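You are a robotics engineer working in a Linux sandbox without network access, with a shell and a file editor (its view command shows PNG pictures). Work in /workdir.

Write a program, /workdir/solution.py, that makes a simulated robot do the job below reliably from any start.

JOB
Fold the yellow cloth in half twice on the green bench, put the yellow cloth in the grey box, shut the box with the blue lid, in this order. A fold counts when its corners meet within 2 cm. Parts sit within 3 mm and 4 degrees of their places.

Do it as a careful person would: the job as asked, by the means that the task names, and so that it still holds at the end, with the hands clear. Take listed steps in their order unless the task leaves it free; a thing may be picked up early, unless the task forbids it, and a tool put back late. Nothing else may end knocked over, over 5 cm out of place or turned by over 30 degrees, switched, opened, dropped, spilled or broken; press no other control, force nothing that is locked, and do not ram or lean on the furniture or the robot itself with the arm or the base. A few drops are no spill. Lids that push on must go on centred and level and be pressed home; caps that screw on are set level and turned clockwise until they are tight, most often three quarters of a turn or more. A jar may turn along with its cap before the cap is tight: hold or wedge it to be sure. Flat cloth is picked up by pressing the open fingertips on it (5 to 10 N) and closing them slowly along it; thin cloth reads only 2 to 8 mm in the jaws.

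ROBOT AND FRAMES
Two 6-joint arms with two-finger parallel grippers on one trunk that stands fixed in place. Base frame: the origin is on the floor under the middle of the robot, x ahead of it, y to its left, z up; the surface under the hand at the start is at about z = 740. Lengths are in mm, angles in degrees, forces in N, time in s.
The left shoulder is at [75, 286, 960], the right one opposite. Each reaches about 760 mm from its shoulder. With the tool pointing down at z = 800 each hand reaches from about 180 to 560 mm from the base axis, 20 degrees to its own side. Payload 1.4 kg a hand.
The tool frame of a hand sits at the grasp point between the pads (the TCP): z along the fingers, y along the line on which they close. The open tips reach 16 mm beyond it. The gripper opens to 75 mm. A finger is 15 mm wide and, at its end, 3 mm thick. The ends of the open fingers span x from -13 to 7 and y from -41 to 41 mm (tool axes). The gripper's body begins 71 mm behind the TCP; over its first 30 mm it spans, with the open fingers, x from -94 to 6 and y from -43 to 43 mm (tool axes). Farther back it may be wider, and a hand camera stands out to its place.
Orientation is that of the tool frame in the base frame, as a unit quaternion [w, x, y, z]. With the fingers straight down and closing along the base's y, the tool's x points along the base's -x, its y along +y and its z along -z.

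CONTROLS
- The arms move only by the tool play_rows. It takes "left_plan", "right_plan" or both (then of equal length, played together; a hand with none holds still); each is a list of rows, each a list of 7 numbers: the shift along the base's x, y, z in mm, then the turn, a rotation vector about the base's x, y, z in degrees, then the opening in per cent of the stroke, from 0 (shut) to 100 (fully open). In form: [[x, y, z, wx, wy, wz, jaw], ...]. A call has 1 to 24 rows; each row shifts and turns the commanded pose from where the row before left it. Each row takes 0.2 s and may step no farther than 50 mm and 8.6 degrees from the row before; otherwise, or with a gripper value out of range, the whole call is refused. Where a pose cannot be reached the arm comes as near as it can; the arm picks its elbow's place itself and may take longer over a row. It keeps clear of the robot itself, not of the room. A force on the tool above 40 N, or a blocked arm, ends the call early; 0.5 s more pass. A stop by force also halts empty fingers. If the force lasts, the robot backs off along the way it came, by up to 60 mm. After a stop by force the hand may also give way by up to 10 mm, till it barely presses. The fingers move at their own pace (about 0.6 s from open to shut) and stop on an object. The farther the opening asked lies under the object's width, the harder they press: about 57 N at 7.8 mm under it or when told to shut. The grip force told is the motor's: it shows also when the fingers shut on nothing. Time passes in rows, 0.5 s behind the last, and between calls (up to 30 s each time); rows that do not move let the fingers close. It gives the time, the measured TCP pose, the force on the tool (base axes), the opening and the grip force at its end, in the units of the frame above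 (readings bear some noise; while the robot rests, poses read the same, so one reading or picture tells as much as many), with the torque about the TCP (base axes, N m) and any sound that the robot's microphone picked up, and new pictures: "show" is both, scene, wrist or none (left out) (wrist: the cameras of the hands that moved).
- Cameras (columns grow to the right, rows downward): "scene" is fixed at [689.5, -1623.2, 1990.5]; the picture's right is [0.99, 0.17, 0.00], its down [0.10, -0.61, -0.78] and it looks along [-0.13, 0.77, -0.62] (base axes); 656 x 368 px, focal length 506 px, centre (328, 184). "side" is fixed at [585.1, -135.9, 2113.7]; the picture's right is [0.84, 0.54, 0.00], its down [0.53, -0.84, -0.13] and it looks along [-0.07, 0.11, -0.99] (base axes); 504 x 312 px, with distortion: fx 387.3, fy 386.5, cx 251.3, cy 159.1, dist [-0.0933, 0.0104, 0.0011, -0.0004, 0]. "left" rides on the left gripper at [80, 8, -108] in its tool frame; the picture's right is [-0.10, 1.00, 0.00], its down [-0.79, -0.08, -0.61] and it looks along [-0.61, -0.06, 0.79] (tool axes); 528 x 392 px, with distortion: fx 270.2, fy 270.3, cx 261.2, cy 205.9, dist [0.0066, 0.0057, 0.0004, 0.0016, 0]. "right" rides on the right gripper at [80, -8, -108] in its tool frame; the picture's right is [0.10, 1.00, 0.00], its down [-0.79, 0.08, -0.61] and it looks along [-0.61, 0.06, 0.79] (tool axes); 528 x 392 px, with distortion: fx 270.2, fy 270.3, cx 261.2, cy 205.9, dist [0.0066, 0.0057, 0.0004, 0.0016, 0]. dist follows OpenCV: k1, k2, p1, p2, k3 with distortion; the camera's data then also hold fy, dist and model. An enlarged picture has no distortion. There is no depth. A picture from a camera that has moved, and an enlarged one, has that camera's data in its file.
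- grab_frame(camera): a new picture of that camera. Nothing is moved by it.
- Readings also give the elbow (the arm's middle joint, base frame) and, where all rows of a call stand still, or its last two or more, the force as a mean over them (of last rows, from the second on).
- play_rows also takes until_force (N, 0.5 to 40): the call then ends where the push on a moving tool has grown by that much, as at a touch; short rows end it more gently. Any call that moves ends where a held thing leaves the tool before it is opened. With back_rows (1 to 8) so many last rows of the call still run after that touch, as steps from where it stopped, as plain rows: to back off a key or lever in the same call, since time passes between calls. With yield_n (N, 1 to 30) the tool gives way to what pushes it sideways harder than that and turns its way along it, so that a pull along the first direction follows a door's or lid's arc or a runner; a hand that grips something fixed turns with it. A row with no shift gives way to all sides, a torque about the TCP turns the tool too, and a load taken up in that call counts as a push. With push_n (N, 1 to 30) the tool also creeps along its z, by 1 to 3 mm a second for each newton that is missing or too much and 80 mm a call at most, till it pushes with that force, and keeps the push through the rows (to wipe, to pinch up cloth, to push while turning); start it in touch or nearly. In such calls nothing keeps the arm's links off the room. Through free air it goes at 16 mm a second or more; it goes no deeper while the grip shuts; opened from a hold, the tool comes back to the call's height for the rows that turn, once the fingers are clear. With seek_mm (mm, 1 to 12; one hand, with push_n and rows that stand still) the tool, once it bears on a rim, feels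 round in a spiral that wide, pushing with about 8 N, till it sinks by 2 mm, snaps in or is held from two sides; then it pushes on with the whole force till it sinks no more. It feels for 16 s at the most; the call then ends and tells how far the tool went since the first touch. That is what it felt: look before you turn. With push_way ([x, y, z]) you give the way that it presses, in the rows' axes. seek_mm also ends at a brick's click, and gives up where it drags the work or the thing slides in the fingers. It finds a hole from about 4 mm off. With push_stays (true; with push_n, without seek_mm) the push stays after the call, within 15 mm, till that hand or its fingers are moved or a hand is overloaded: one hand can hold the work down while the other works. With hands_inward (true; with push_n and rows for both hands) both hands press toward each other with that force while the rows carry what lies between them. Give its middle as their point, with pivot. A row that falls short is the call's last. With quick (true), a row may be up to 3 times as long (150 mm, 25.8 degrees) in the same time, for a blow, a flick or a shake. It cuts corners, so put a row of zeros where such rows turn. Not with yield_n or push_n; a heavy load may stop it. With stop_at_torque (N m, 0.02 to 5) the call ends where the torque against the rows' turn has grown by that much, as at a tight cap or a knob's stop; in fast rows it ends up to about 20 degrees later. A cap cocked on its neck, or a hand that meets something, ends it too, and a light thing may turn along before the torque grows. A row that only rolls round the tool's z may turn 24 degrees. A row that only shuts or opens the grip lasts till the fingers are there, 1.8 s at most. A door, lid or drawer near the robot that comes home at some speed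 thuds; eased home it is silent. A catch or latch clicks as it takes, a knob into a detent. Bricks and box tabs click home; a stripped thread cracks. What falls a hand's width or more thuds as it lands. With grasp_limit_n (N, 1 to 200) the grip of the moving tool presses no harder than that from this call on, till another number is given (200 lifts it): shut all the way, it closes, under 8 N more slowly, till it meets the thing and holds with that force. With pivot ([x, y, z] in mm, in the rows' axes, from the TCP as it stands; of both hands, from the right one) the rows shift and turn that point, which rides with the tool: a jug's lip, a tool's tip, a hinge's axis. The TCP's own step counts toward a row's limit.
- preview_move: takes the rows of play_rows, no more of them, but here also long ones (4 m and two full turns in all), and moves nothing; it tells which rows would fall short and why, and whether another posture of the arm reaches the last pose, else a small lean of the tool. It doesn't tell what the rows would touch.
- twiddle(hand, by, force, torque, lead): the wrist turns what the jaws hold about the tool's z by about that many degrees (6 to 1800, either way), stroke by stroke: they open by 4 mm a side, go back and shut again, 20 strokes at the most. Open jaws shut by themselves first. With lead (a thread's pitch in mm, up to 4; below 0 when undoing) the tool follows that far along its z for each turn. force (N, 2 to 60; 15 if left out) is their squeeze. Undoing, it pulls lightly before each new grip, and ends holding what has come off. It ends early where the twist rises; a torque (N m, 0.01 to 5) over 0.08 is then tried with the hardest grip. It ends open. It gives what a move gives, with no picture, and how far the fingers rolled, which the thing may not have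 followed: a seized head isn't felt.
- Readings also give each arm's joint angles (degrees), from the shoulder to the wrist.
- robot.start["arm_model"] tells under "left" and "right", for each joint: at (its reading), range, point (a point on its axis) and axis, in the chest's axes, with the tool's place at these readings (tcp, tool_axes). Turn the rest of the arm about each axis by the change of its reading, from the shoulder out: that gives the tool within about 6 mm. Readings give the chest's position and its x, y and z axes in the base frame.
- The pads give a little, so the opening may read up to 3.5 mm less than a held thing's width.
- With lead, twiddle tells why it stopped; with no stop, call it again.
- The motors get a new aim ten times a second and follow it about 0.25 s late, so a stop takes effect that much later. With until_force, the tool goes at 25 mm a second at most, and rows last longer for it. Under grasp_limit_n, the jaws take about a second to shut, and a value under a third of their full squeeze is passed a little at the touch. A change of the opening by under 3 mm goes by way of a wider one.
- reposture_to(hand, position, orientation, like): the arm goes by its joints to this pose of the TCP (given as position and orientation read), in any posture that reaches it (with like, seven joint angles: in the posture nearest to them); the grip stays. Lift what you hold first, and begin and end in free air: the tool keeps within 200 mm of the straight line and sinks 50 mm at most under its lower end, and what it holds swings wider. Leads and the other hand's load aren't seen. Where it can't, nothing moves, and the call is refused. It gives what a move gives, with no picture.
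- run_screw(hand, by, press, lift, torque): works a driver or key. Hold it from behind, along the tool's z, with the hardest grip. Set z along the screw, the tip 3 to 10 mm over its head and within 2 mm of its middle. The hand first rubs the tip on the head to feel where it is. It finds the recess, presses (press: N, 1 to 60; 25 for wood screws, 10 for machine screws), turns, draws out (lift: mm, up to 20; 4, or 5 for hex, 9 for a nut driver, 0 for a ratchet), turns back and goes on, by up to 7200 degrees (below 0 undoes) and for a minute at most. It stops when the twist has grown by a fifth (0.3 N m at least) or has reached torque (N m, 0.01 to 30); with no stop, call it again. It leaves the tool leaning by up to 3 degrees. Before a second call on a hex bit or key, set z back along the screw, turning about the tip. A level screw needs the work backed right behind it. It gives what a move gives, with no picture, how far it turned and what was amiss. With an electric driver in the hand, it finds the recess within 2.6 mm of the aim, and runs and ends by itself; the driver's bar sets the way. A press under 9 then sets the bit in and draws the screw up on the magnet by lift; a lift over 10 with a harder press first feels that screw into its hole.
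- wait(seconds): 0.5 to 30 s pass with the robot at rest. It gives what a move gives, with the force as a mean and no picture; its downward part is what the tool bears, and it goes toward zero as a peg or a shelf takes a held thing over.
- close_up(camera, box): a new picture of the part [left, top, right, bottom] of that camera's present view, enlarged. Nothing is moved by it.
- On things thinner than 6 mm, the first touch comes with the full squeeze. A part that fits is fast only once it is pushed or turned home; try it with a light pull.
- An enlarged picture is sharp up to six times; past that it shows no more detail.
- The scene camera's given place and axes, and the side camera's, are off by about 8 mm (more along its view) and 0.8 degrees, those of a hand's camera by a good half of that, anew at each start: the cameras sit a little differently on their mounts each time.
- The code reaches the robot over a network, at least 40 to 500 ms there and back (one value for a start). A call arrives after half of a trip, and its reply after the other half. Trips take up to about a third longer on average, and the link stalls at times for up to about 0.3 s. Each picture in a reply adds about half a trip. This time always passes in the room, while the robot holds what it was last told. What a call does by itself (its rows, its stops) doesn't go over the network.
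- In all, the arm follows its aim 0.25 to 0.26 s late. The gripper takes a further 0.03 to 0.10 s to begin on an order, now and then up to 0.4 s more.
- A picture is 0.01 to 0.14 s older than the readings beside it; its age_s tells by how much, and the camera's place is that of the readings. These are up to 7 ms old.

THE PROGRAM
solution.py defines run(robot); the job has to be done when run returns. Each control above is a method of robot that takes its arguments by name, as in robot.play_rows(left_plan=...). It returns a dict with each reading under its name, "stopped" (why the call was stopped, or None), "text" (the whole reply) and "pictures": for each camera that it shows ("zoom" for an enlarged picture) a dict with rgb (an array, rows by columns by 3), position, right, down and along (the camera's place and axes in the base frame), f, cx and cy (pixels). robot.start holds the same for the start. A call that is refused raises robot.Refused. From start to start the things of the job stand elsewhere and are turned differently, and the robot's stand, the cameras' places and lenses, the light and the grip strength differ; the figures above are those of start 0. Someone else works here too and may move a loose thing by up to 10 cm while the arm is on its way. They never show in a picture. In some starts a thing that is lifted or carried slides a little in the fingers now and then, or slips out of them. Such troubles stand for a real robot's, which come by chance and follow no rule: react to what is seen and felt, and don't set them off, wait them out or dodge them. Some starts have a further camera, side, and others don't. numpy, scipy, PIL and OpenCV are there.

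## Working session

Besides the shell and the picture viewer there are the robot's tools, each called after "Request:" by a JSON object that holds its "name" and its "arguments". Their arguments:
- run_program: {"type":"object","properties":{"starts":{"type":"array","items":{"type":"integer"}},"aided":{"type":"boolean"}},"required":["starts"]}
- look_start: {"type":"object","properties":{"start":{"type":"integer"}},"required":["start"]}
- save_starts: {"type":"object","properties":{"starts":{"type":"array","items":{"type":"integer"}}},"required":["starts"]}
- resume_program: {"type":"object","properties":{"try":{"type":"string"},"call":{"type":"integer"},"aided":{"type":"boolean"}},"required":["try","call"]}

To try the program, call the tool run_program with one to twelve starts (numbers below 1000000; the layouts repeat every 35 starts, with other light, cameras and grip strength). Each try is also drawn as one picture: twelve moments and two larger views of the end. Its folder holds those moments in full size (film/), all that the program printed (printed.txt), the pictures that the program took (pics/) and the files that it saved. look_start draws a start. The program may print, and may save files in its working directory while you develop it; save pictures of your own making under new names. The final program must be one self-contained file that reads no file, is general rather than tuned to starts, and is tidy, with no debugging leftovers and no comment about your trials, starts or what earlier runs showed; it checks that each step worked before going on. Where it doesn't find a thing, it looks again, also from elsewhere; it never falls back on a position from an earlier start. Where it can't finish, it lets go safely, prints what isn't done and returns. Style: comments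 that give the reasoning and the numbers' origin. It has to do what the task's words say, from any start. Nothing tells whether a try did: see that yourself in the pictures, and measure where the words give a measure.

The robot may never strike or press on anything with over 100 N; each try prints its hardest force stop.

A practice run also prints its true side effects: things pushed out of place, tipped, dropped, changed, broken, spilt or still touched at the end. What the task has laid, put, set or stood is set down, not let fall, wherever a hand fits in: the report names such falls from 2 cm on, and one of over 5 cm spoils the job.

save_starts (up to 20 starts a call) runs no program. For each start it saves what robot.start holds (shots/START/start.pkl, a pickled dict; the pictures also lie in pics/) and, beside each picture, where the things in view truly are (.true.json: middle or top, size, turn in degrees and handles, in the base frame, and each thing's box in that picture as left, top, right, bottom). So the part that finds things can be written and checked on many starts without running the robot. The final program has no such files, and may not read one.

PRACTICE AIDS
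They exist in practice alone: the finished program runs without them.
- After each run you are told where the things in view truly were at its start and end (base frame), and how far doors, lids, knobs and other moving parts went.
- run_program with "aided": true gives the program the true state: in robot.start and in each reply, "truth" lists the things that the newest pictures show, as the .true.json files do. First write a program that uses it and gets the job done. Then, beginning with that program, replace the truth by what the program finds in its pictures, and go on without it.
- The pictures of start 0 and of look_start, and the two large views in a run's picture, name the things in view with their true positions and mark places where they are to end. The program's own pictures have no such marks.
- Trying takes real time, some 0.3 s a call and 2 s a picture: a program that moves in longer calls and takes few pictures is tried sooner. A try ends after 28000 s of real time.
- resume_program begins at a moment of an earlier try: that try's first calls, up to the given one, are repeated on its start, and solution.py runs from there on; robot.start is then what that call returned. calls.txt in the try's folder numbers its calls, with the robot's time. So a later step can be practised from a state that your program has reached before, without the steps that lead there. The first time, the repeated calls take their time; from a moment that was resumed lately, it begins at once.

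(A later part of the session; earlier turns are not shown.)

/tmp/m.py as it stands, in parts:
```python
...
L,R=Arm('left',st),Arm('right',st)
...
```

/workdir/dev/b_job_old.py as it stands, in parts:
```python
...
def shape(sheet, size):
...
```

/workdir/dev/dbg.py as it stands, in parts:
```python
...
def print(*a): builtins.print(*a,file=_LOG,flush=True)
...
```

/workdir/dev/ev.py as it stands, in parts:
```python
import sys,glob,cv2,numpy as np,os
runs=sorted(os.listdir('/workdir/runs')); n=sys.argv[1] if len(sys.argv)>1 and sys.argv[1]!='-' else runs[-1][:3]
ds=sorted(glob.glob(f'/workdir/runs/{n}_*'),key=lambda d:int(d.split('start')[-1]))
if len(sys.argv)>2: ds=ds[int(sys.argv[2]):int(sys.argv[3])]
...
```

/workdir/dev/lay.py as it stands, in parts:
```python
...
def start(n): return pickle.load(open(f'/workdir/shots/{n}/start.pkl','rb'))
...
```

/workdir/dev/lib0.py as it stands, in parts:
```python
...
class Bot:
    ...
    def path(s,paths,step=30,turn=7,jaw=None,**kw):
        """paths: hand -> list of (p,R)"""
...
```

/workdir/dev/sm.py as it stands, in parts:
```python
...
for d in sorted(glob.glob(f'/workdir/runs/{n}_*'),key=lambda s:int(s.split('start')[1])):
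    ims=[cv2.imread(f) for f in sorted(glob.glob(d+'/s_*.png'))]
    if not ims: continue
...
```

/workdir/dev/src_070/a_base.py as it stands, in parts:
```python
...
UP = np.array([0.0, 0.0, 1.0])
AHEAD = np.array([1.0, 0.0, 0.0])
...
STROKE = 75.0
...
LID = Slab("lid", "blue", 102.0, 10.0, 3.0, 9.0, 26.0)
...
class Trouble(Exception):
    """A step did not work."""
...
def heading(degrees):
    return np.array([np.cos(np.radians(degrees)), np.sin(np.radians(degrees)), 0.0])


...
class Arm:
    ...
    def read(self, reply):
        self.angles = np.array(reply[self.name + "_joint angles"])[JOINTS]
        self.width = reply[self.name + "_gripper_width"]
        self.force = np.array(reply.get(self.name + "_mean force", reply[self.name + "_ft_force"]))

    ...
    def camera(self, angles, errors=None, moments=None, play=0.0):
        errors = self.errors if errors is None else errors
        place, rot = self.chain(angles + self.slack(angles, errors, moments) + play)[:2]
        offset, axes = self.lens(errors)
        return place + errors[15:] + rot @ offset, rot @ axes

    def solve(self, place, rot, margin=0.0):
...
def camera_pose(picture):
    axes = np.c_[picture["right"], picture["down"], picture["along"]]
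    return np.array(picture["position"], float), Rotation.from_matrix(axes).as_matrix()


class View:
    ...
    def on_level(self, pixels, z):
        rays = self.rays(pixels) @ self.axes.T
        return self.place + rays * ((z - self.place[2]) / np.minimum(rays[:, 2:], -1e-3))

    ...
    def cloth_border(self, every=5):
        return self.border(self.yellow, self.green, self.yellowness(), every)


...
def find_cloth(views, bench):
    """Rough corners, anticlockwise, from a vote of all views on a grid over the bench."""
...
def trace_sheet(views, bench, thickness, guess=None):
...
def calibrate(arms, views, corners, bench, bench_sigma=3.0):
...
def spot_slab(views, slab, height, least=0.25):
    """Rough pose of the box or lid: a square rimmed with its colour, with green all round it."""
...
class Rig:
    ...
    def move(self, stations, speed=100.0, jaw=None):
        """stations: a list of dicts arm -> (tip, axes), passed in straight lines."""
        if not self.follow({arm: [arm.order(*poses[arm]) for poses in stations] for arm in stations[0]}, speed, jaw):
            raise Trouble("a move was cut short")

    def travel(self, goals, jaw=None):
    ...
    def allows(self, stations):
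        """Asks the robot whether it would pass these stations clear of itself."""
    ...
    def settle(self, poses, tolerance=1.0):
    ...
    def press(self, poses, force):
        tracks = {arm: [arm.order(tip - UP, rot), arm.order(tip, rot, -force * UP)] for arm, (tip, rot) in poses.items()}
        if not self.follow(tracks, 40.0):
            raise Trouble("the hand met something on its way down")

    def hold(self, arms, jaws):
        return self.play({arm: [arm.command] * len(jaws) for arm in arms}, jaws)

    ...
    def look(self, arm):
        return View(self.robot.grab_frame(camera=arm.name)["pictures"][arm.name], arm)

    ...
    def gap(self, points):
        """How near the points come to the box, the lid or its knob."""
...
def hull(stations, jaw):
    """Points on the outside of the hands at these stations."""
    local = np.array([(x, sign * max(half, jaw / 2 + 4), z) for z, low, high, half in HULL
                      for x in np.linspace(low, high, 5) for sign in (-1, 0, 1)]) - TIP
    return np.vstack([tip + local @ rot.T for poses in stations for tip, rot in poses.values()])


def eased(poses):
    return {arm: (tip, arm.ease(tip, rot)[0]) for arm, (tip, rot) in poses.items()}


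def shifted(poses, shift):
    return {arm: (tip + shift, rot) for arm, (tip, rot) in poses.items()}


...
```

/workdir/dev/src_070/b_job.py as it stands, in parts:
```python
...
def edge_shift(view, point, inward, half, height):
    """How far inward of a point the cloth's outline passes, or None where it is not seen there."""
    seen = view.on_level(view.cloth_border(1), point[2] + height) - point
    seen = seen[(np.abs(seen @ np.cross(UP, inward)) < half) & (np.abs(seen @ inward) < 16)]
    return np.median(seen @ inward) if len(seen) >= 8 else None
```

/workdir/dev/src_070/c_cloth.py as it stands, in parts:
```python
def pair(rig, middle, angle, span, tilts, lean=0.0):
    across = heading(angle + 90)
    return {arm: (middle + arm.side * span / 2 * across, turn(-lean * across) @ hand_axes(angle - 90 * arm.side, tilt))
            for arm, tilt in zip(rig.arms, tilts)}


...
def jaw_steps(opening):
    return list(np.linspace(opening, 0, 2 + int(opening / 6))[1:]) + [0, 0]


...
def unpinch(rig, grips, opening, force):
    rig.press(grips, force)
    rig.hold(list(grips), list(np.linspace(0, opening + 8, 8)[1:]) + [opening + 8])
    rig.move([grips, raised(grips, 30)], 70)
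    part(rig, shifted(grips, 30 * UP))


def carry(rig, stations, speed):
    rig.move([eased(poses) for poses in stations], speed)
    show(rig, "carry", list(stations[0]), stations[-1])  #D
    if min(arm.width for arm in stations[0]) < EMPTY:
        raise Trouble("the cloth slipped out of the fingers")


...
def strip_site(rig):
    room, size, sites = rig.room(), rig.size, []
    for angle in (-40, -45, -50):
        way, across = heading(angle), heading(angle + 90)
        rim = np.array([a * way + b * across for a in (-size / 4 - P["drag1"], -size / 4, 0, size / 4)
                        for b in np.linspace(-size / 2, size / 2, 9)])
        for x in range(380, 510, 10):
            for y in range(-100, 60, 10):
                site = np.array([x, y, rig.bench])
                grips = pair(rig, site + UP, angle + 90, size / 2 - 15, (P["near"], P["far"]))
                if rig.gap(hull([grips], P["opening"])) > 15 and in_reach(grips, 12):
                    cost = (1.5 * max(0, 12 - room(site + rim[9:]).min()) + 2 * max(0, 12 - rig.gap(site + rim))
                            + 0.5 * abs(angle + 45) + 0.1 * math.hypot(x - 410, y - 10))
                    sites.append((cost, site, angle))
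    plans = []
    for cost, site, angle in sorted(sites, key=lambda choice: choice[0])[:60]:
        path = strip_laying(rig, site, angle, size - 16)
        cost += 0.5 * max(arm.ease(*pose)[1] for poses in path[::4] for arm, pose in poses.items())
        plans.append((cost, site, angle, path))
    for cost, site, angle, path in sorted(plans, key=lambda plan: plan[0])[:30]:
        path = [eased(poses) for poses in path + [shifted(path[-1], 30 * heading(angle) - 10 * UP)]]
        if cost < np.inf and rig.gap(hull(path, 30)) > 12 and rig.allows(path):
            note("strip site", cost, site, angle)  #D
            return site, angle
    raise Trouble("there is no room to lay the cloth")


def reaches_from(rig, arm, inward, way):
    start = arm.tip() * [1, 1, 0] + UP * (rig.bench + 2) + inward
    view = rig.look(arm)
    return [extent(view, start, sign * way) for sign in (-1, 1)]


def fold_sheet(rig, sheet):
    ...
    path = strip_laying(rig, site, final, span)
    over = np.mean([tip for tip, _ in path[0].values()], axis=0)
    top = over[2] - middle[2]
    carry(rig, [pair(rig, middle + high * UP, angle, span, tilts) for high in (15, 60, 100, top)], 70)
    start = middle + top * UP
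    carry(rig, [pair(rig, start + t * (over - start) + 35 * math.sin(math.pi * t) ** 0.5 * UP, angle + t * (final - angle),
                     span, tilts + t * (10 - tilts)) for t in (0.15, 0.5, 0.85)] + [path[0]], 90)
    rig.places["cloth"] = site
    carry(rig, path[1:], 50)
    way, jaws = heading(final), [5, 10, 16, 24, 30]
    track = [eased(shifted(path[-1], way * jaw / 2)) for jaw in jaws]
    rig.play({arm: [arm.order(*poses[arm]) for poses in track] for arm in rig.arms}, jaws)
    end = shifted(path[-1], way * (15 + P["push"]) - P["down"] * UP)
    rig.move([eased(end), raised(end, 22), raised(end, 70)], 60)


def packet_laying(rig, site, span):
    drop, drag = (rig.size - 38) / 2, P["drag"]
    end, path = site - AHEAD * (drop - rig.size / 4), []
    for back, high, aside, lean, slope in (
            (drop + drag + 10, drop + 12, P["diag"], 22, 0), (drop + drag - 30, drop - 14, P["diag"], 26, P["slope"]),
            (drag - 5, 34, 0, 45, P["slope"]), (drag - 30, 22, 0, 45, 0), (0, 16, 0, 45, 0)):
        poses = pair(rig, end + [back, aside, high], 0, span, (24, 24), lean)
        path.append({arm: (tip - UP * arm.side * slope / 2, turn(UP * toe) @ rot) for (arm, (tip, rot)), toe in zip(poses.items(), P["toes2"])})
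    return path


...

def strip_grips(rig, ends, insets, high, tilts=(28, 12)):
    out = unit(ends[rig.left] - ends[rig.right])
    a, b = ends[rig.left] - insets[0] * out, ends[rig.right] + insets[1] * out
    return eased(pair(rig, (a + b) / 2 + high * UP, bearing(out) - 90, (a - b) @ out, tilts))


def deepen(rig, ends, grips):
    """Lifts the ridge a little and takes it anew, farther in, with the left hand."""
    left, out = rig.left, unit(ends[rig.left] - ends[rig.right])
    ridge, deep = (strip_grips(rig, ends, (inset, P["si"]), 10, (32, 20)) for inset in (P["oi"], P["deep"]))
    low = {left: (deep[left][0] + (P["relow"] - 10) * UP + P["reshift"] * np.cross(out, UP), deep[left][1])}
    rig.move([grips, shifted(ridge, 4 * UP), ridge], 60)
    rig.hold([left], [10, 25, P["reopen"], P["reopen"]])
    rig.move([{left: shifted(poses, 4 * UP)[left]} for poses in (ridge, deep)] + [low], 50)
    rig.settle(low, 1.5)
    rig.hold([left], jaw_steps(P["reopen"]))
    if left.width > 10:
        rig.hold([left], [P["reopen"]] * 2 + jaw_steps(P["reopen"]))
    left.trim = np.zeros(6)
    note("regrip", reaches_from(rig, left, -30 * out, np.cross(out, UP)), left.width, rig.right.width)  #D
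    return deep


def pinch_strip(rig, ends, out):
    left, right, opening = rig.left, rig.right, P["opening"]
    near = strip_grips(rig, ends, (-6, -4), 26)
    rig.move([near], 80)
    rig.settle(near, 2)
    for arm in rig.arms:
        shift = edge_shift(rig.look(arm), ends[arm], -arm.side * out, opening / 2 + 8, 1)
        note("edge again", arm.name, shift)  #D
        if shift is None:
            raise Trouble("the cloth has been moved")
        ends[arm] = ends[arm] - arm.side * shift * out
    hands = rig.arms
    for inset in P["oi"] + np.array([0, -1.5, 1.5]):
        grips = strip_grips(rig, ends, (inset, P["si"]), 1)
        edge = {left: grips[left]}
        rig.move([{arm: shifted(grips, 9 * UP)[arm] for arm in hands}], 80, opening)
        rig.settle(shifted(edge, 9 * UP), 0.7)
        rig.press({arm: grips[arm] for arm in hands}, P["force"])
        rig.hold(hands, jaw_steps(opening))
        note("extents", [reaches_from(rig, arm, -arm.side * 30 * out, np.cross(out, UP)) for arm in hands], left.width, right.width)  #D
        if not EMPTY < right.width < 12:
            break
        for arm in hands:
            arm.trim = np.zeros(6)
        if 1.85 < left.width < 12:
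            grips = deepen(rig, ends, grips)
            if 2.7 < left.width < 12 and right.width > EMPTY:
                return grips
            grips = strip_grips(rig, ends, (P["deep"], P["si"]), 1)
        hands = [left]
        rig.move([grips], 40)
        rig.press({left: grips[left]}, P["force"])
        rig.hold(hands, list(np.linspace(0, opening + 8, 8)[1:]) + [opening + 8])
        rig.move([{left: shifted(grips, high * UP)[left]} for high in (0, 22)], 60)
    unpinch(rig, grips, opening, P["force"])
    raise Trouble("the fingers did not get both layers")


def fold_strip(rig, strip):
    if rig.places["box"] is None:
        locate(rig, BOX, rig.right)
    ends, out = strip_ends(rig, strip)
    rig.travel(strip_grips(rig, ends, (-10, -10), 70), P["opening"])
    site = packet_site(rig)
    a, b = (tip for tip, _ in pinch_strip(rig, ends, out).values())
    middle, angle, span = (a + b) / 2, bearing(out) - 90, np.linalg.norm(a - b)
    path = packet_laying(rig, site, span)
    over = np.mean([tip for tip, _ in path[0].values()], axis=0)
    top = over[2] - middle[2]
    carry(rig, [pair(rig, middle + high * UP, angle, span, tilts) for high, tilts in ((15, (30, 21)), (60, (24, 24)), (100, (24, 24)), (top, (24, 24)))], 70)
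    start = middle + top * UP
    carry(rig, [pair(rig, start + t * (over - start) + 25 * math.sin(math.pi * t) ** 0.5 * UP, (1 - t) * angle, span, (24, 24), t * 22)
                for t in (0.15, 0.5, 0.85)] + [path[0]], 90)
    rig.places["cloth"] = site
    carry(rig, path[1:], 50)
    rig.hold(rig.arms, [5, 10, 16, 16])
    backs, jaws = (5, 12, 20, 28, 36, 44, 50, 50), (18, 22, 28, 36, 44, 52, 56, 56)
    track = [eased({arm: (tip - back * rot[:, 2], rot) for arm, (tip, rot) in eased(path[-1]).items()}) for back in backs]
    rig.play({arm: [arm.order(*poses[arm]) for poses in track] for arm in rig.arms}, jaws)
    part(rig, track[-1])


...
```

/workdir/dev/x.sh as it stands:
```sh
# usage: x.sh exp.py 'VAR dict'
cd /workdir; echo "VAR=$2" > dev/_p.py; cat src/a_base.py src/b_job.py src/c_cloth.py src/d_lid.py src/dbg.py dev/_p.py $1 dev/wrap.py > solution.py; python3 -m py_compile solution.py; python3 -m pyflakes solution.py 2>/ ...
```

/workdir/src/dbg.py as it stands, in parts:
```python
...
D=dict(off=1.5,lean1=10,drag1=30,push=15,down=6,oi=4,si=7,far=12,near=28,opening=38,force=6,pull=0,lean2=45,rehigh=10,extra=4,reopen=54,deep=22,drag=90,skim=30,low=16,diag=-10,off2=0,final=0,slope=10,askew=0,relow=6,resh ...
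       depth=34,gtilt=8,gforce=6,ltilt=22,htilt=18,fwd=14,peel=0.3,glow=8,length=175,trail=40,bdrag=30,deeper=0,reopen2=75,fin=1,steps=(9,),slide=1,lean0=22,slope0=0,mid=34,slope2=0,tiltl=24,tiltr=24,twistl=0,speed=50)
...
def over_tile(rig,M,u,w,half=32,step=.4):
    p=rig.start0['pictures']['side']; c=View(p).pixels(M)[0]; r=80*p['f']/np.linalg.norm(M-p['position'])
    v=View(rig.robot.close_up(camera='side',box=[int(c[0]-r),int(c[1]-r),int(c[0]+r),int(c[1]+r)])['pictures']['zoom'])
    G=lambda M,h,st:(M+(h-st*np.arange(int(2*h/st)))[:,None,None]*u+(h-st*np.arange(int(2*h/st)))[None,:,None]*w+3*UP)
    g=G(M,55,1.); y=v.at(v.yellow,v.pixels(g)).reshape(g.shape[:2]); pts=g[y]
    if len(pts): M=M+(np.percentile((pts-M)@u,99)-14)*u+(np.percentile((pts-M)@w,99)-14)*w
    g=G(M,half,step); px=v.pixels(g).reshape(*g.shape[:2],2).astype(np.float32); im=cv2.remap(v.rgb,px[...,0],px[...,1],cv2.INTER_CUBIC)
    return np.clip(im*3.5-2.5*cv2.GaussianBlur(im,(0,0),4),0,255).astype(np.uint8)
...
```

```bash
cd /workdir && cat > dev/off2.py <<'E'
import sys,pickle,json,glob,os,re
src=''.join(open(f'/workdir/src/{f}.py').read() for f in('a_base','b_job','c_cloth','d_lid'))
exec(src)
np.set_printoptions(precision=2,suppress=True,linewidth=220,legacy='1.25')
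QUIET=True
def note(*a):
    if not QUIET: print(*a)
def load(d):
    n=int(d.split('start')[-1]); st=pickle.load(open(f'/workdir/shots/{n%35}/start.pkl','rb'))
    arms=[Arm(h,st) for h in('left','right')]; views=[]
    for f in sorted(glob.glob(d+'/pics/*.json')):
        k,cam=os.path.basename(f)[:-5].split('_')[:2]
        if cam not in('left','right') or k=='000': continue
        p=json.load(open(f)); p['rgb']=cv2.imread(f[:-4]+'png')[...,::-1].copy(); a=arms[cam=='right']
        if not hasattr(a,'m0'):
            a.m0=1
        place,axes=camera_pose(p); rot=axes@a.mount[1].T; tcp=place-rot@a.mount[0]
        ang=a.solve(tcp,rot,-5)
        if ang is None: continue
        a.angles=ang; v=View(p,a); v.k=int(k); views.append(v)
    T=json.load(open(glob.glob(f'/workdir/shots/{n%35}/pics/*side*.true.json')[0]))
    return arms,views,T
if __name__=='__main__':
    for d in sys.argv[1:]:
        arms,views,T=load(d); T=T if isinstance(T,list) else T['things']
        C=np.array([t for t in T if t['name']=='yellow cloth'][0]['corners'])
        S=views[:10]; sheet,ok=calibrate(arms,S,find_cloth(S,740),740.)
        near=[C[np.argmin(np.linalg.norm(C[:,:2]-c[:2],axis=1))] for c in sheet.corners]
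        print(d,ok,sheet.middle[2],sheet.lengths,(sheet.corners-near)[:,:2].ravel())
        for a in arms: print('  ',a.name,a.errors)
        for v in views[:16]:
            v.place,v.axes=v.arm.camera(v.angles); c=find_cloth([v],sheet.middle[2]); print('   ',v.k,v.arm.name[0],v.angles,c.mean(0)[:2])
E
python3 dev/off2.py runs/079_start8 runs/074_start13 runs/079_start3
```

```text
runs/079_start8 True 741.1168528726774 [303.3  300.97 303.78 301.81] [ 0.1  -3.89 -0.18 -3.35  0.62 -4.4   0.54 -5.05]
   left [-0.31 -0.04 -0.38  4.5  -0.77 -1.84  0.04  0.06  0.5   1.59  0.62  3.41  0.06  0.06  0.54 17.   -3.04 -0.31]
   right [ 0.15 -0.62  0.16  1.1   0.16  1.96  0.04  0.06  0.46  4.67  2.28  6.22 -0.21  0.28  0.15  6.6  -5.56  0.52]
    6 l [27.39 39.3  48.86 80.74 90.09 17.32] [516.26 -48.26]
    7 r [16.75 28.   66.82 74.44 90.07  6.82] [513.03 -47.71]
    10 l [ 28.16  36.88  65.45  67.2   90.26 -66.5 ] [515.11 -48.26]
    11 r [ 17.3   36.59  63.96  73.67  90.05 -77.55] [512.62 -45.94]
    13 l [12.42 57.84 43.91 63.05 77.92 56.82] [622.49  22.92]
    14 r [ 2.71 51.93 52.78 61.43 79.39 47.28] [ 623.63 -135.53]
    17 l [28.77 47.95 75.55 35.93 91.27  3.75] [525.46 -50.83]
    18 r [17.03 39.41 89.93 30.29 87.25 -7.09] [534.41 -51.08]
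    20 l [ 30.83  46.2   61.53  71.85  89.99 -18.9 ] [507.53 -47.92]
    21 r [ 18.9   35.71  79.02  64.92  89.82 -30.96] [516.65 -44.11]
    25 l [ 22.93  51.83  55.    63.83  76.63 -71.19] [515.13 -45.97]
    26 r [ 13.11  38.62  78.91  55.92  75.68 -71.55] [517.62 -48.11]
    32 l [ 24.7   59.64  62.71  47.99  76.45 -69.91] [518.76 -25.76]
    33 r [ 15.33  48.36  85.14  39.45  75.93 -68.92] [515.49 -56.82]
    37 l [ 24.68  60.65  62.56  47.48  76.37 -69.77] [587.24 -48.56]
    38 r [ 15.29  49.22  85.16  38.65  75.87 -69.02] [615.35 -84.09]
runs/074_start13 True 740.3978089259206 [303.73 302.21 304.63 302.87] [-0.16 -6.6   0.3  -3.66 -0.99 -3.58 -2.32 -5.84]
   left [-0.42 -0.4   0.73  2.89  0.5  -0.91  0.03  0.06  0.5   1.45  0.67 -2.59  0.05 -0.02 -0.26 13.99 -7.87 -0.27]
   right [  0.28  -0.76  -0.23  -2.44  -1.54   1.95   0.04   0.06   0.44  -3.71   1.18   0.72  -0.37   0.44  -0.1   -7.9  -13.75   0.18]
    6 l [31.17 26.9  67.4  79.7  89.91 21.09] [428.14 -23.8 ]
    7 r [22.65 19.48 78.23 76.84 90.06 12.93] [426. -20.]
    10 l [ 32.16  33.49  68.5   77.25  89.93 -62.64] [425.66 -20.14]
    11 r [ 23.66  26.27  79.69  73.05  90.08 -71.21] [423.66 -23.86]
    14 l [13.51 48.87 58.34 67.46 79.57 57.68] [529.17  53.78]
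    15 r [ 6.77 55.02 46.67 79.   81.59 50.91] [ 537.93 -111.28]
    17 l [ 33.41  31.1  104.79  24.13  92.61   8.17] [438. -28.]
    18 r [ 24.47  24.94 114.27  20.5   89.47  -0.2 ] [444.45 -25.19]
    21 l [ 35.75  26.25  94.77  58.79  89.88 -14.2 ] [424.75 -24.92]
    22 r [ 26.98  18.52 105.24  55.98  89.94 -22.71] [425.88 -25.68]
    26 l [ 24.26  27.25  96.84  45.91  75.88 -65.82] [426. -18.]
    27 r [ 19.45  28.05  96.78  52.66  77.89 -69.77] [426.91 -23.  ]
    31 l [ 26.77  38.61 102.4   28.66  75.9  -63.31] [424.   6.]
    32 r [ 21.96  39.19 103.24  34.07  77.77 -67.81] [422. -38.]
    36 l [ 26.99  39.86 102.24  27.76  76.08 -63.04] [494.91 -25.54]
    37 r [ 22.08  39.91 103.51  33.15  77.84 -67.42] [497.88 -24.96]
runs/079_start3 True 739.8455907088132 [304.13 302.38 305.06 303.02] [-3.31  1.58 -2.58 -1.99  0.86 -1.83  0.24  1.41]
   left [ 0.12 -0.48  0.39  1.   -0.48  0.06  0.03  0.06  0.48 -3.41  0.41  9.29  0.18 -0.1   0.27  7.36  2.88  1.08]
   right [ 0.44 -0.57  0.21  1.58  4.    0.93  0.03  0.06  0.48 -0.23 -3.93 -3.6   0.14 -0.19  0.16  3.42  6.35 -0.45]
    6 l [25.61 12.35 87.7  74.27 90.06 15.58] [396.26  20.73]
    7 r [32.6  19.38 78.67 76.66 89.86 22.62] [394.  22.]
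    10 l [ 26.06  19.63  89.26  70.4   90.02 -68.71] [390.9   22.83]
    11 r [ 33.82  26.44  79.49  73.08  90.05 -60.75] [391.29  20.86]
    14 l [ 8.85 54.16 49.35 81.51 82.36 52.93] [500.44 103.95]
    15 r [14.4  47.13 61.58 70.71 80.56 58.5 ] [495.13 -57.29]
    17 l [ 27.51  20.28 121.64  18.11  90.82   2.53] [408.  16.]
    18 r [ 35.25  25.55 113.5   21.05  93.25  10.17] [410.48  19.36]
    21 l [ 30.12  13.58 112.12  54.26  90.1  -19.76] [386.4  17.2]
    22 r [ 38.09  20.25 103.17  56.73  90.28 -11.52] [389.68  19.72]
    26 l [ 20.81  20.24 107.85  45.7   76.6  -70.62] [394.  26.]
    27 r [ 25.52  20.58 107.25  42.85  73.18 -61.94] [391.48  19.34]
    31 l [ 23.46  33.11 113.47  26.35  76.61 -67.49] [392.  28.]
    32 r [ 27.93  33.65 112.84  24.05  73.16 -59.65] [393.9   15.01]
    36 l [ 23.53  33.99 113.79  24.8   76.66 -67.25] [498.56  44.9 ]
    37 r [ 28.09  34.58 112.7   23.47  73.51 -59.45] [488.   2.]
```

```bash
cd /workdir && cat > dev/t_in.py <<'E'
exec(open('/workdir/dev/off2.py').read().split("if __name__")[0])
for d in sys.argv[1:]:
    arms,views,T=load(d); S=views[:10]; sheet,ok=calibrate(arms,S,find_cloth(S,740),740.); print(d)
    ims=[]
    for v in views[2:4]+views[16:]:
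        v.place,v.axes=v.arm.camera(v.angles); c=find_cloth([v],sheet.middle[2]); l=spot_slab([v],LID,749.,.1)
        print('   ',v.k,v.arm.name[0],v.angles,v.place,None if c is None else c.mean(0)[:2],l and l[0][:2]); ims.append(v.rgb)
    cv2.imwrite('/workdir/dev/m.png',np.hstack(ims[:4])[...,::-1])
E
python3 dev/t_in.py runs/079_start3 runs/079_start8; grep -h "moved" runs/079_start8/log.txt | head; sed -n 40,60p runs/079_start8/calls.txt
```

```text
runs/079_start3
    10 l [ 26.06  19.63  89.26  70.4   90.02 -68.71] [ 401.33  261.06 1046.37] [390.9   22.83] None
    11 r [ 33.82  26.44  79.49  73.08  90.05 -60.75] [ 402.22 -207.2  1063.09] [391.29  20.86] None
    49 l [ 28.84  24.02  79.95  74.67  90.34 -36.05] [ 352.57  227.18 1060.81] [419.26  17.2 ] None
    50 r [ 29.9   26.04  76.16  75.89  85.88 -35.17] [ 349.31 -217.99 1070.82] [410.63  10.16] [440. 356.]
    57 l [ 38.45  23.64 128.46  -1.57  87.05  -6.36] [273.85 154.84 836.23] [424.88 -11.66] None
    58 r [  32.54   54.42   68.66   57.14   74.12 -102.22] [ 542.03 -114.42  871.69] [405.74  12.93] None
    75 l [ 38.97  30.32 125.67  -8.91  86.8   -5.76] [290.73 136.22 809.5 ] [441.54 -25.08] None
    90 l [ 26.03  32.25  66.94  79.35  90.79 -38.94] [ 391.31  229.52 1064.37] [454.  18.] None
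    91 r [ 28.05  25.27  77.74  70.05  86.58 -37.62] [ 364.58 -225.89 1061.77] [456.  18.] [444. 356.]
runs/079_start8
    10 l [ 28.16  36.88  65.45  67.2   90.26 -66.5 ] [ 492.61  207.57 1036.86] [515.11 -48.26] None
    11 r [ 17.3   36.59  63.96  73.67  90.05 -77.55] [ 493.69 -292.8  1049.01] [512.62 -45.94] None
    50 l [ 25.75  31.43  67.58  75.6   90.57 -37.72] [ 406.21  233.31 1068.56] [457.44  14.46] [588. 184.]
    51 r [ 28.65  28.14  74.03  72.08  89.8  -37.62] [ 373.18 -218.03 1057.09] [459.72  14.01] [568. 320.]
    57 l [ 36.36  25.25 124.78  -3.32  89.48  -0.81] [299.59 151.83 839.92] [468.54 -10.17] None
    58 r [  31.65   71.48   34.56   76.1    78.31 -111.3 ] [588.31 -95.94 874.37] [452.83  14.54] None
    73 l [ 36.96  32.99 120.03  -8.86  89.45  -0.35] [320.63 131.45 811.77] [480.45 -11.91] None
    88 l [ 30.57  27.49  74.25  67.92  91.3  -33.4 ] [ 388.48  205.43 1059.27] [471.13 -30.17] None
    89 r [ 23.6   24.74  78.2   70.38  89.98 -43.59] [ 380.02 -255.82 1060.31] [471.22 -27.97] [572. 312.]
  [moved] 1 0 yellow cloth [514.0, -42.0, 741.0] 
  [moved] 1 0 blue lid [570.0, 317.0, 758.0] 94.0
  [moved] 1 0 grey box [500.0, -370.0, 762.0] -90.0
  [moved] 35 41.3 yellow cloth [506.0, -40.0, 822.0] 
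  [moved] 36 45.7 yellow cloth [385.0, 112.0, 821.0] 
  [moved] 37 51.2 yellow cloth [445.0, 18.0, 744.0] 
  [moved] 38 51.9 yellow cloth [454.0, 15.0, 745.0] 
  [moved] 56 83.1 yellow cloth [461.0, 10.0, 744.0] 
  [moved] 58 85.7 yellow cloth [459.0, 11.0, 752.0] 
  [moved] 65 97.6 yellow cloth [451.0, 15.0, 815.0] 
40 56.1 s play_rows
41 58.1 s play_rows
42 58.2 s grab_frame
43 58.3 s grab_frame
44 61.9 s play_rows
45 62.0 s preview_move
46 63.4 s play_rows
47 64.4 s play_rows
48 64.5 s grab_frame
49 64.6 s grab_frame
50 65.8 s play_rows
51 66.8 s play_rows
52 68.2 s play_rows
53 69.2 s play_rows
54 70.9 s play_rows
55 72.7 s play_rows
56 83.1 s play_rows
57 85.7 s play_rows
58 85.8 s close_up
59 92.0 s play_rows
60 92.1 s close_up
```

View /workdir/dev/m.png

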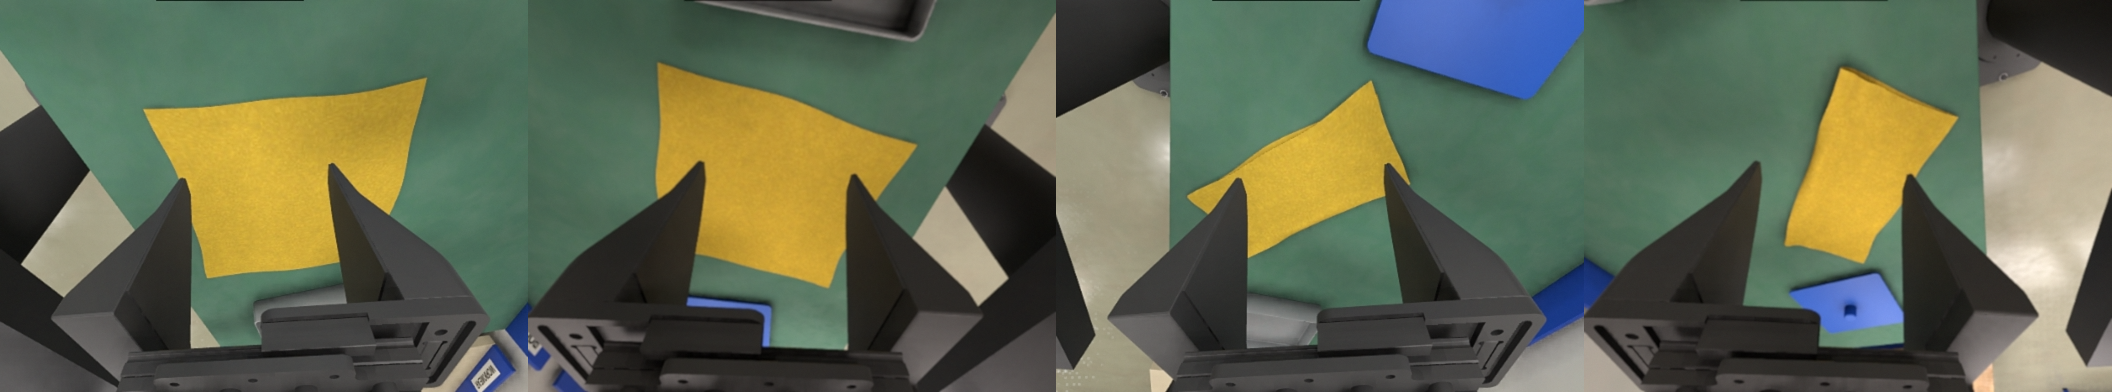

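```bash
cd /workdir && cat > dev/t_in.py <<'E'
exec(open('/workdir/dev/off2.py').read().split("if __name__")[0])
for d in sys.argv[1:]:
    arms,views,T=load(d); S=views[:10]; sheet,ok=calibrate(arms,S,find_cloth(S,740),740.); print(d)
    V=views[16:18]
    for v in V:
        v.place,v.axes=v.arm.camera(v.angles); c=find_cloth([v],sheet.middle[2]); print(v.k,c.mean(0))
    s=trace_sheet(V,sheet.middle[2],10.); print(np.round(s.corners[:,:2]).tolist(),s.lengths); os.system(f'grep -m1 ^inspect {d}/log.txt')
E
python3 dev/t_in.py runs/076_start8 runs/075_start8 runs/070_start13 runs/079_start3; grep -B6 -m1 ^inspect runs/076_start8/log.txt; sed -n 36,45p runs/076_start8/calls.txt; grep -h age_s runs/076_start8/pics/05[01]*.json | sed 's/.*age_s/age/'
```

```text
inspect [[299.0, -37.0], [413.0, -150.0], [606.0, 71.0], [481.0, 186.0]] [161.2 293.2 169.9 287.7]
inspect [[302.0, -36.0], [417.0, -152.0], [607.0, 75.0], [478.0, 185.0]] [163.6 295.9 170.1 283.1]
inspect [[255.0, -33.0], [360.0, -151.0], [573.0, 57.0], [465.0, 181.0]] [158.1 298.1 164.5 298.8]
inspect [[253.0, -40.0], [348.0, -145.0], [566.0, 61.0], [466.0, 173.0]] [142.  299.9 150.2 301.1]
runs/076_start8
50 [443.74  22.57 740.92]
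51 [457.93  14.92 740.92]
[[301.0, -41.0], [414.0, -150.0], [607.0, 70.0], [484.0, 185.0]] [156.66 292.51 168.27 290.84]
runs/075_start8
49 [444.06  21.26 741.09]
50 [458.66  16.06 741.09]
[[303.0, -37.0], [416.0, -151.0], [607.0, 76.0], [480.0, 185.0]] [160.69 296.2  167.42 284.35]
runs/070_start13
51 [413.93  17.19 740.43]
52 [415.     9.   740.43]
[[256.0, -36.0], [358.0, -150.0], [570.0, 59.0], [466.0, 179.0]] [152.96 297.35 159.11 300.41]
runs/079_start3
49 [419.26  17.2  739.85]
50 [410.63  10.16 739.85]
[[252.0, -39.0], [349.0, -146.0], [566.0, 60.0], [465.0, 175.0]] [143.79 299.5  152.51 301.42]
  [moved] 37 55.2 yellow cloth [440.0, 19.0, 744.0] 
  [moved] 38 56.0 yellow cloth [453.0, 15.0, 745.0] 
carry l 56.0 [583.5  83.9 758.3] err [-3.3 -0.9  1.2] [ -7.2 -12.5  11.6] F [-8.   2.4  0.3] w 1.9
carry r 56.0 [ 403.2 -134.1  759. ] err [3.  3.6 2. ] [ 0.3 -1.3  0.1] F [-0.6  0.   0.2] w 2.1
spot box 0.24 (array([ 540., -276.,  786.]), 12.0)
spot lid 0.64 (array([564., 320., 750.]), 0.0)
inspect [[299.0, -37.0], [413.0, -150.0], [606.0, 71.0], [481.0, 186.0]] [161.2 293.2 169.9 287.7]
36 49.7 s play_rows
37 55.2 s play_rows
38 56.0 s play_rows
39 57.6 s play_rows
40 60.0 s play_rows
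41 61.9 s play_rows
42 62.0 s grab_frame
43 62.1 s grab_frame
44 66.0 s play_rows
45 66.1 s preview_move
age": 0.125}
age": 0.106}
```

```bash
cd /workdir && python3 - <<'E'
s=open('src/c_cloth.py').read()
a=s.index("def deepen("); b=s.index("def fold_strip(")
s=s[:a]+'''def pinch_strip(rig, ends, out):
    left, right = rig.arms
    near = strip_grips(rig, ends, (-6, -4), 26)
    rig.move([near], 80)
    rig.settle(near, 2)
    for arm in rig.arms:
        shift = edge_shift(rig.look(arm), ends[arm], -arm.side * out, 40, 1)
        note("edge again", arm.name, shift)  #D
        if shift is None:
            raise Trouble("the cloth has been moved")
        ends[arm] = ends[arm] - arm.side * shift * out
    insets = P["i"], P["si"]
    grips = strip_grips(rig, ends, insets, 1)
    rig.move([shifted(grips, 9 * UP)], 60)
    rig.settle(shifted(grips, 9 * UP))
    rig.press({left: grips[left]}, P["f"])
    rig.press({right: grips[right]}, P["force"])
    rig.hold([right], jaw_steps(STROKE))
    right.trim = np.zeros(6)
    span = np.linalg.norm(grips[left][0] - grips[right][0])
    slack = span - math.sqrt(span ** 2 - (STROKE / 2) ** 2 - P["h"] ** 2)
    rig.move([{right: strip_grips(rig, ends, (0, P["si"] + inward), high, (30, tilt))[right]}
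              for inward, high, tilt in ((3, 1, 14), (slack, P["h"], 24))], 40)
    rig.hold([left], jaw_steps(STROKE))
    left.trim = np.zeros(6)
    flaps = [length for length in reaches_from(rig, left, -30 * out, np.cross(out, UP)) if length is not None]
    note("extents", flaps, left.width, right.width)  #D
    if not (2.6 < left.width < 14 and 2.1 < right.width < 14 and max(flaps, default=0) < rig.size / 2 - 21):
        unpinch(rig, grips, STROKE, P["force"])
        raise Trouble("the fingers did not get both layers")
    rig.move([{left: grips[left]}], 40)
    return grips


'''+s[b:]
s=s.replace('def strip_grips(rig, ends, insets, high, tilts=(28, 12)):','def strip_grips(rig, ends, insets, high, tilts=(30, 12)):')
s=s.replace('drop, drag = (rig.size - 38) / 2, P["drag"]','drop, drag = (rig.size - STROKE) / 2, P["drag"]')
s=s.replace('rig.travel(strip_grips(rig, ends, (-10, -10), 70), P["opening"])','rig.travel(strip_grips(rig, ends, (-10, -10), 70), STROKE)')
s=s.replace('((15, (30, 21)), (60, (24, 24))','((30, (30, 22)), (60, (24, 24))')
s=s.replace('rig.gap(hull([grips], P["opening"]))','rig.gap(hull([grips], STROKE))')
s=s.replace('''    carry(rig, path[1:], 50)
    rig.hold(rig.arms, [5, 10, 16, 16])''','''    carry(rig, path[1:], 50)
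    path = relays(rig, site, span, path)  #D
    rig.hold(rig.arms, [5, 10, 16, 16])''')
s=s.replace('''        poses = pair(rig, end + [back, aside, high], 0, span, (24, 24), lean)
''','''        poses = pair(rig, end + [back, aside, high], P["twist"] * (high > 50), span - P["slack"], (24, 24), lean)
''')
open('src/c_cloth.py','w').write(s)
s=open('src/dbg.py').read()
s+='''
D.update(i=13,f=4,h=25,slope=0,near=30,twist=0,slack=0)
def relays(rig,site,span,path):
    if not P.get('relays'): return path
    def pic(tag):
        im=over_tile(rig,site+rig.size/4*np.array([1,1,0])-[10,10,0],AHEAD,heading(90),30,.4); cv2.putText(im,tag,(2,145),0,.4,(255,255,255),1); _N[0]+=1; cv2.imwrite(f's_{_N[0]:02d}.png',im[...,::-1])
    pic('first'); base=dict(P)
    for v in P['relays']:
        P.update(base); P.update(v); path=packet_laying(rig,site,span)
        up=[pair(rig,site+[x,0,z],0,span,(24,24),22) for x,z in((-20,70),(30,120),(70,150))]
        if not rig.allows([eased(p) for p in up+path]): note('SKIP',v); _N[0]+=1; cv2.imwrite(f's_{_N[0]:02d}.png',np.zeros((150,150,3),np.uint8)); continue
        carry(rig,up+[path[0]],100)
        carry(rig,path[1:],50); pic(','.join(f'{k}={x}' for k,x in v.items()))
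    return path
'''
open('src/dbg.py','w').write(s)
E
cat > dev/e.py <<'E'
def let_go(rig): raise Done
_vf=view_from
def view_from(rig,goals):
    V=_vf(rig,goals)
    if rig.size is not None and len(V)==2 and not hasattr(rig,'tested'):
        rig.tested=1; rig.hold(rig.arms,[75]*2)
        for v in V:
            w=rig.look(v.arm); c=[u.on_level(u.cloth_border(1),rig.bench).mean(0) for u in (v,w)]
            note('again',v.arm.name[0],c[1]-c[0],w.place-v.place,np.round(w.angles-v.angles,2).tolist())
    return V
D.update(only2=1)
E
cat > dev/sm2.py <<'E'
import glob,cv2,numpy as np,os
n=sorted(os.listdir('/workdir/runs'))[-1][:3]; R=[]
for d in sorted(glob.glob(f'/workdir/runs/{n}_*'),key=lambda d:int(d.split('start')[-1])):
    ims=[cv2.imread(f) for f in sorted(glob.glob(d+'/s_*.png'))]
    if os.path.exists(d+'/o_e.png'): o=cv2.imread(d+'/o_e.png'); ims.append(cv2.resize(np.clip(o*3.-2.*cv2.GaussianBlur(o,(0,0),3),0,255).astype(np.uint8),(150,150),interpolation=cv2.INTER_AREA))
    if ims: im=np.hstack(ims); cv2.putText(im,d.split('start')[-1],(3,14),0,.5,(255,255,255),1); R.append(im)
W=max(r.shape[1] for r in R); cv2.imwrite('/workdir/dev/m.png',np.vstack([np.pad(r,((0,2),(0,W-r.shape[1]),(0,0))) for r in R]))
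E
bash dev/x.sh dev/e.py "{'all':dict(relays=[dict(diag=15),dict(diag=-35),dict(slope=14),dict(slope=-14),dict(toes2=(12,12)),dict(toes2=(-12,-12)),dict(twist=10),dict(twist=-10),dict()])}"
```

```text
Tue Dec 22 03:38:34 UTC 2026
```

Request:
{"name": "run_program", "arguments": {"starts": [0,1,2,3,4,7,8,9,10,12,13,14], "aided": true}}

```text
start 0: the program ran to its end; ended at 249 s after 125 calls; force stops 0; side effects: none; picture: runs/080_start0/film.png
truly, at the start (base frame, mm): yellow cloth middle [379.0, -26.0, 741.0]; green bench top [549.0, 0.0, 740.0], turned -90.0 degrees; box top [400.0, -320.0, 744.0], turned -90.0 degrees; blue lid middle [392.0, 344.0, 758.0], turned -119.0 degrees; grey box middle [400.0, -320.0, 762.0], turned -90.0 degrees
truly, at the end (base frame, mm): yellow cloth middle [483.0, 58.0, 745.0]; green bench top [549.0, 0.0, 740.0], turned -90.0 degrees; box top [400.0, -320.0, 744.0], turned -90.0 degrees; blue lid middle [392.0, 344.0, 758.0], turned -119.0 degrees; grey box middle [400.0, -320.0, 762.0], turned -90.0 degrees

start 1: the program ran to its end; ended at 233 s after 123 calls; force stops 0; side effects: none; picture: runs/080_start1/film.png
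truly, at the start (base frame, mm): yellow cloth middle [479.0, -72.0, 741.0]; green bench top [599.0, -50.0, 740.0], turned -90.0 degrees; box top [450.0, -370.0, 744.0], turned -90.0 degrees; blue lid middle [436.0, 246.0, 758.0], turned 1.0 degrees; grey box middle [450.0, -370.0, 762.0], turned -90.0 degrees
truly, at the end (base frame, mm): yellow cloth middle [458.0, -25.0, 744.0]; green bench top [599.0, -50.0, 740.0], turned -90.0 degrees; box top [450.0, -370.0, 744.0], turned -90.0 degrees; blue lid middle [436.0, 246.0, 758.0], turned 1.0 degrees; grey box middle [450.0, -370.0, 762.0], turned -90.0 degrees

start 2: the program ran to its end; ended at 223 s after 126 calls; force stops 0; side effects: none; picture: runs/080_start2/film.png
truly, at the start (base frame, mm): yellow cloth middle [447.0, -26.0, 741.0]; green bench top [549.0, -50.0, 740.0], turned -90.0 degrees; box top [400.0, -370.0, 744.0], turned -90.0 degrees; blue lid middle [412.0, 326.0, 758.0], turned -103.0 degrees; grey box middle [400.0, -370.0, 762.0], turned -90.0 degrees
truly, at the end (base frame, mm): yellow cloth middle [454.0, -21.0, 745.0]; green bench top [549.0, -50.0, 740.0], turned -90.0 degrees; box top [400.0, -370.0, 744.0], turned -90.0 degrees; blue lid middle [412.0, 326.0, 758.0], turned -103.0 degrees; grey box middle [400.0, -370.0, 762.0], turned -90.0 degrees

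start 3: the program ran to its end; ended at 264 s after 126 calls; force stops 0; side effects: none; picture: runs/080_start3/film.png
truly, at the start (base frame, mm): yellow cloth middle [392.0, 21.0, 741.0]; green bench top [549.0, 0.0, 740.0], turned -90.0 degrees; box top [400.0, -320.0, 744.0], turned -90.0 degrees; blue lid middle [432.0, 356.0, 758.0], turned 54.0 degrees; grey box middle [400.0, -320.0, 762.0], turned -90.0 degrees
truly, at the end (base frame, mm): yellow cloth middle [456.0, 22.0, 744.0]; green bench top [549.0, 0.0, 740.0], turned -90.0 degrees; box top [400.0, -320.0, 744.0], turned -90.0 degrees; blue lid middle [432.0, 356.0, 758.0], turned 54.0 degrees; grey box middle [400.0, -320.0, 762.0], turned -90.0 degrees

start 4: the program ran to its end; ended at 227 s after 125 calls; force stops 0; side effects: none; picture: runs/080_start4/film.png
truly, at the start (base frame, mm): yellow cloth middle [375.0, 2.0, 741.0]; green bench top [549.0, 0.0, 740.0], turned -90.0 degrees; box top [400.0, -320.0, 744.0], turned -90.0 degrees; blue lid middle [519.0, 420.0, 758.0], turned 106.0 degrees; grey box middle [400.0, -320.0, 762.0], turned -90.0 degrees
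truly, at the end (base frame, mm): yellow cloth middle [444.0, 5.0, 744.0]; green bench top [549.0, 0.0, 740.0], turned -90.0 degrees; box top [400.0, -320.0, 744.0], turned -90.0 degrees; blue lid middle [519.0, 420.0, 758.0], turned 106.0 degrees; grey box middle [400.0, -320.0, 762.0], turned -90.0 degrees

start 7: the program ran to its end; ended at 129 s after 67 calls; force stops 0; side effects: none; picture: runs/080_start7/film.png
truly, at the start (base frame, mm): yellow cloth middle [515.0, -38.0, 741.0]; green bench top [649.0, -50.0, 740.0], turned -90.0 degrees; box top [500.0, -370.0, 744.0], turned -90.0 degrees; blue lid middle [479.0, 251.0, 758.0], turned -159.0 degrees; grey box middle [500.0, -370.0, 762.0], turned -90.0 degrees
truly, at the end (base frame, mm): yellow cloth middle [479.0, -45.0, 745.0]; green bench top [649.0, -50.0, 740.0], turned -90.0 degrees; box top [500.0, -370.0, 744.0], turned -90.0 degrees; blue lid middle [479.0, 251.0, 758.0], turned -159.0 degrees; grey box middle [500.0, -370.0, 762.0], turned -90.0 degrees
fold: the fingers did not get both layers

start 8: the program ran to its end; ended at 227 s after 125 calls; force stops 0; side effects: none; picture: runs/080_start8/film.png
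truly, at the start (base frame, mm): yellow cloth middle [514.0, -42.0, 741.0]; green bench top [649.0, -50.0, 740.0], turned -90.0 degrees; box top [500.0, -370.0, 744.0], turned -90.0 degrees; blue lid middle [570.0, 317.0, 758.0], turned 94.0 degrees; grey box middle [500.0, -370.0, 762.0], turned -90.0 degrees
truly, at the end (base frame, mm): yellow cloth middle [473.0, -24.0, 745.0]; green bench top [649.0, -50.0, 740.0], turned -90.0 degrees; box top [500.0, -370.0, 744.0], turned -90.0 degrees; blue lid middle [570.0, 317.0, 758.0], turned 94.0 degrees; grey box middle [500.0, -370.0, 762.0], turned -90.0 degrees

start 9: the program ran to its end; ended at 127 s after 64 calls; force stops 0; side effects: none; picture: runs/080_start9/film.png
truly, at the start (base frame, mm): yellow cloth middle [396.0, -46.0, 741.0]; green bench top [549.0, 0.0, 740.0], turned -90.0 degrees; box top [400.0, -320.0, 744.0], turned -90.0 degrees; blue lid middle [459.0, 301.0, 758.0], turned -161.0 degrees; grey box middle [400.0, -320.0, 762.0], turned -90.0 degrees
truly, at the end (base frame, mm): yellow cloth middle [416.0, -17.0, 744.0]; green bench top [549.0, 0.0, 740.0], turned -90.0 degrees; box top [400.0, -320.0, 744.0], turned -90.0 degrees; blue lid middle [459.0, 301.0, 758.0], turned -161.0 degrees; grey box middle [400.0, -320.0, 762.0], turned -90.0 degrees
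fold: the fingers did not get both layers

start 10: the program ran to its end; ended at 265 s after 123 calls; force stops 0; side effects: none; picture: runs/080_start10/film.png
truly, at the start (base frame, mm): yellow cloth middle [380.0, -56.0, 741.0]; green bench top [549.0, -50.0, 740.0], turned -90.0 degrees; box top [400.0, -370.0, 744.0], turned -90.0 degrees; blue lid middle [454.0, 301.0, 758.0], turned 178.0 degrees; grey box middle [400.0, -370.0, 762.0], turned -90.0 degrees
truly, at the end (base frame, mm): yellow cloth middle [452.0, -22.0, 745.0]; green bench top [549.0, -50.0, 740.0], turned -90.0 degrees; box top [400.0, -370.0, 744.0], turned -90.0 degrees; blue lid middle [454.0, 301.0, 758.0], turned 178.0 degrees; grey box middle [400.0, -370.0, 762.0], turned -90.0 degrees

start 12: the program ran to its end; ended at 237 s after 125 calls; force stops 0; side effects: none; picture: runs/080_start12/film.png
truly, at the start (base frame, mm): yellow cloth middle [458.0, -19.0, 741.0]; green bench top [599.0, 0.0, 740.0], turned -90.0 degrees; box top [450.0, -320.0, 744.0], turned -90.0 degrees; blue lid middle [472.0, 371.0, 758.0], turned 111.0 degrees; grey box middle [450.0, -320.0, 762.0], turned -90.0 degrees
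truly, at the end (base frame, mm): yellow cloth middle [458.0, 19.0, 745.0]; green bench top [599.0, 0.0, 740.0], turned -90.0 degrees; box top [450.0, -320.0, 744.0], turned -90.0 degrees; blue lid middle [472.0, 371.0, 758.0], turned 111.0 degrees; grey box middle [450.0, -320.0, 762.0], turned -90.0 degrees

start 13: the program ran to its end; ended at 251 s after 126 calls; force stops 0; side effects: none; picture: runs/080_start13/film.png
truly, at the start (base frame, mm): yellow cloth middle [426.0, -17.0, 741.0]; green bench top [599.0, 0.0, 740.0], turned -90.0 degrees; box top [450.0, -320.0, 744.0], turned -90.0 degrees; blue lid middle [504.0, 355.0, 758.0], turned 124.0 degrees; grey box middle [450.0, -320.0, 762.0], turned -90.0 degrees
truly, at the end (base frame, mm): yellow cloth middle [427.0, 8.0, 744.0]; green bench top [599.0, 0.0, 740.0], turned -90.0 degrees; box top [450.0, -320.0, 744.0], turned -90.0 degrees; blue lid middle [504.0, 355.0, 758.0], turned 124.0 degrees; grey box middle [450.0, -320.0, 762.0], turned -90.0 degrees

start 14: the program ran to its end; ended at 198 s after 115 calls; force stops 0; side effects: none; picture: runs/080_start14/film.png
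truly, at the start (base frame, mm): yellow cloth middle [416.0, -40.0, 741.0]; green bench top [549.0, -50.0, 740.0], turned -90.0 degrees; box top [400.0, -370.0, 744.0], turned -90.0 degrees; blue lid middle [440.0, 389.0, 758.0], turned -97.0 degrees; grey box middle [400.0, -370.0, 762.0], turned -90.0 degrees
truly, at the end (base frame, mm): yellow cloth middle [451.0, -3.0, 748.0]; green bench top [549.0, -50.0, 740.0], turned -90.0 degrees; box top [400.0, -370.0, 744.0], turned -90.0 degrees; blue lid middle [440.0, 389.0, 758.0], turned -97.0 degrees; grey box middle [400.0, -370.0, 762.0], turned -90.0 degrees
```

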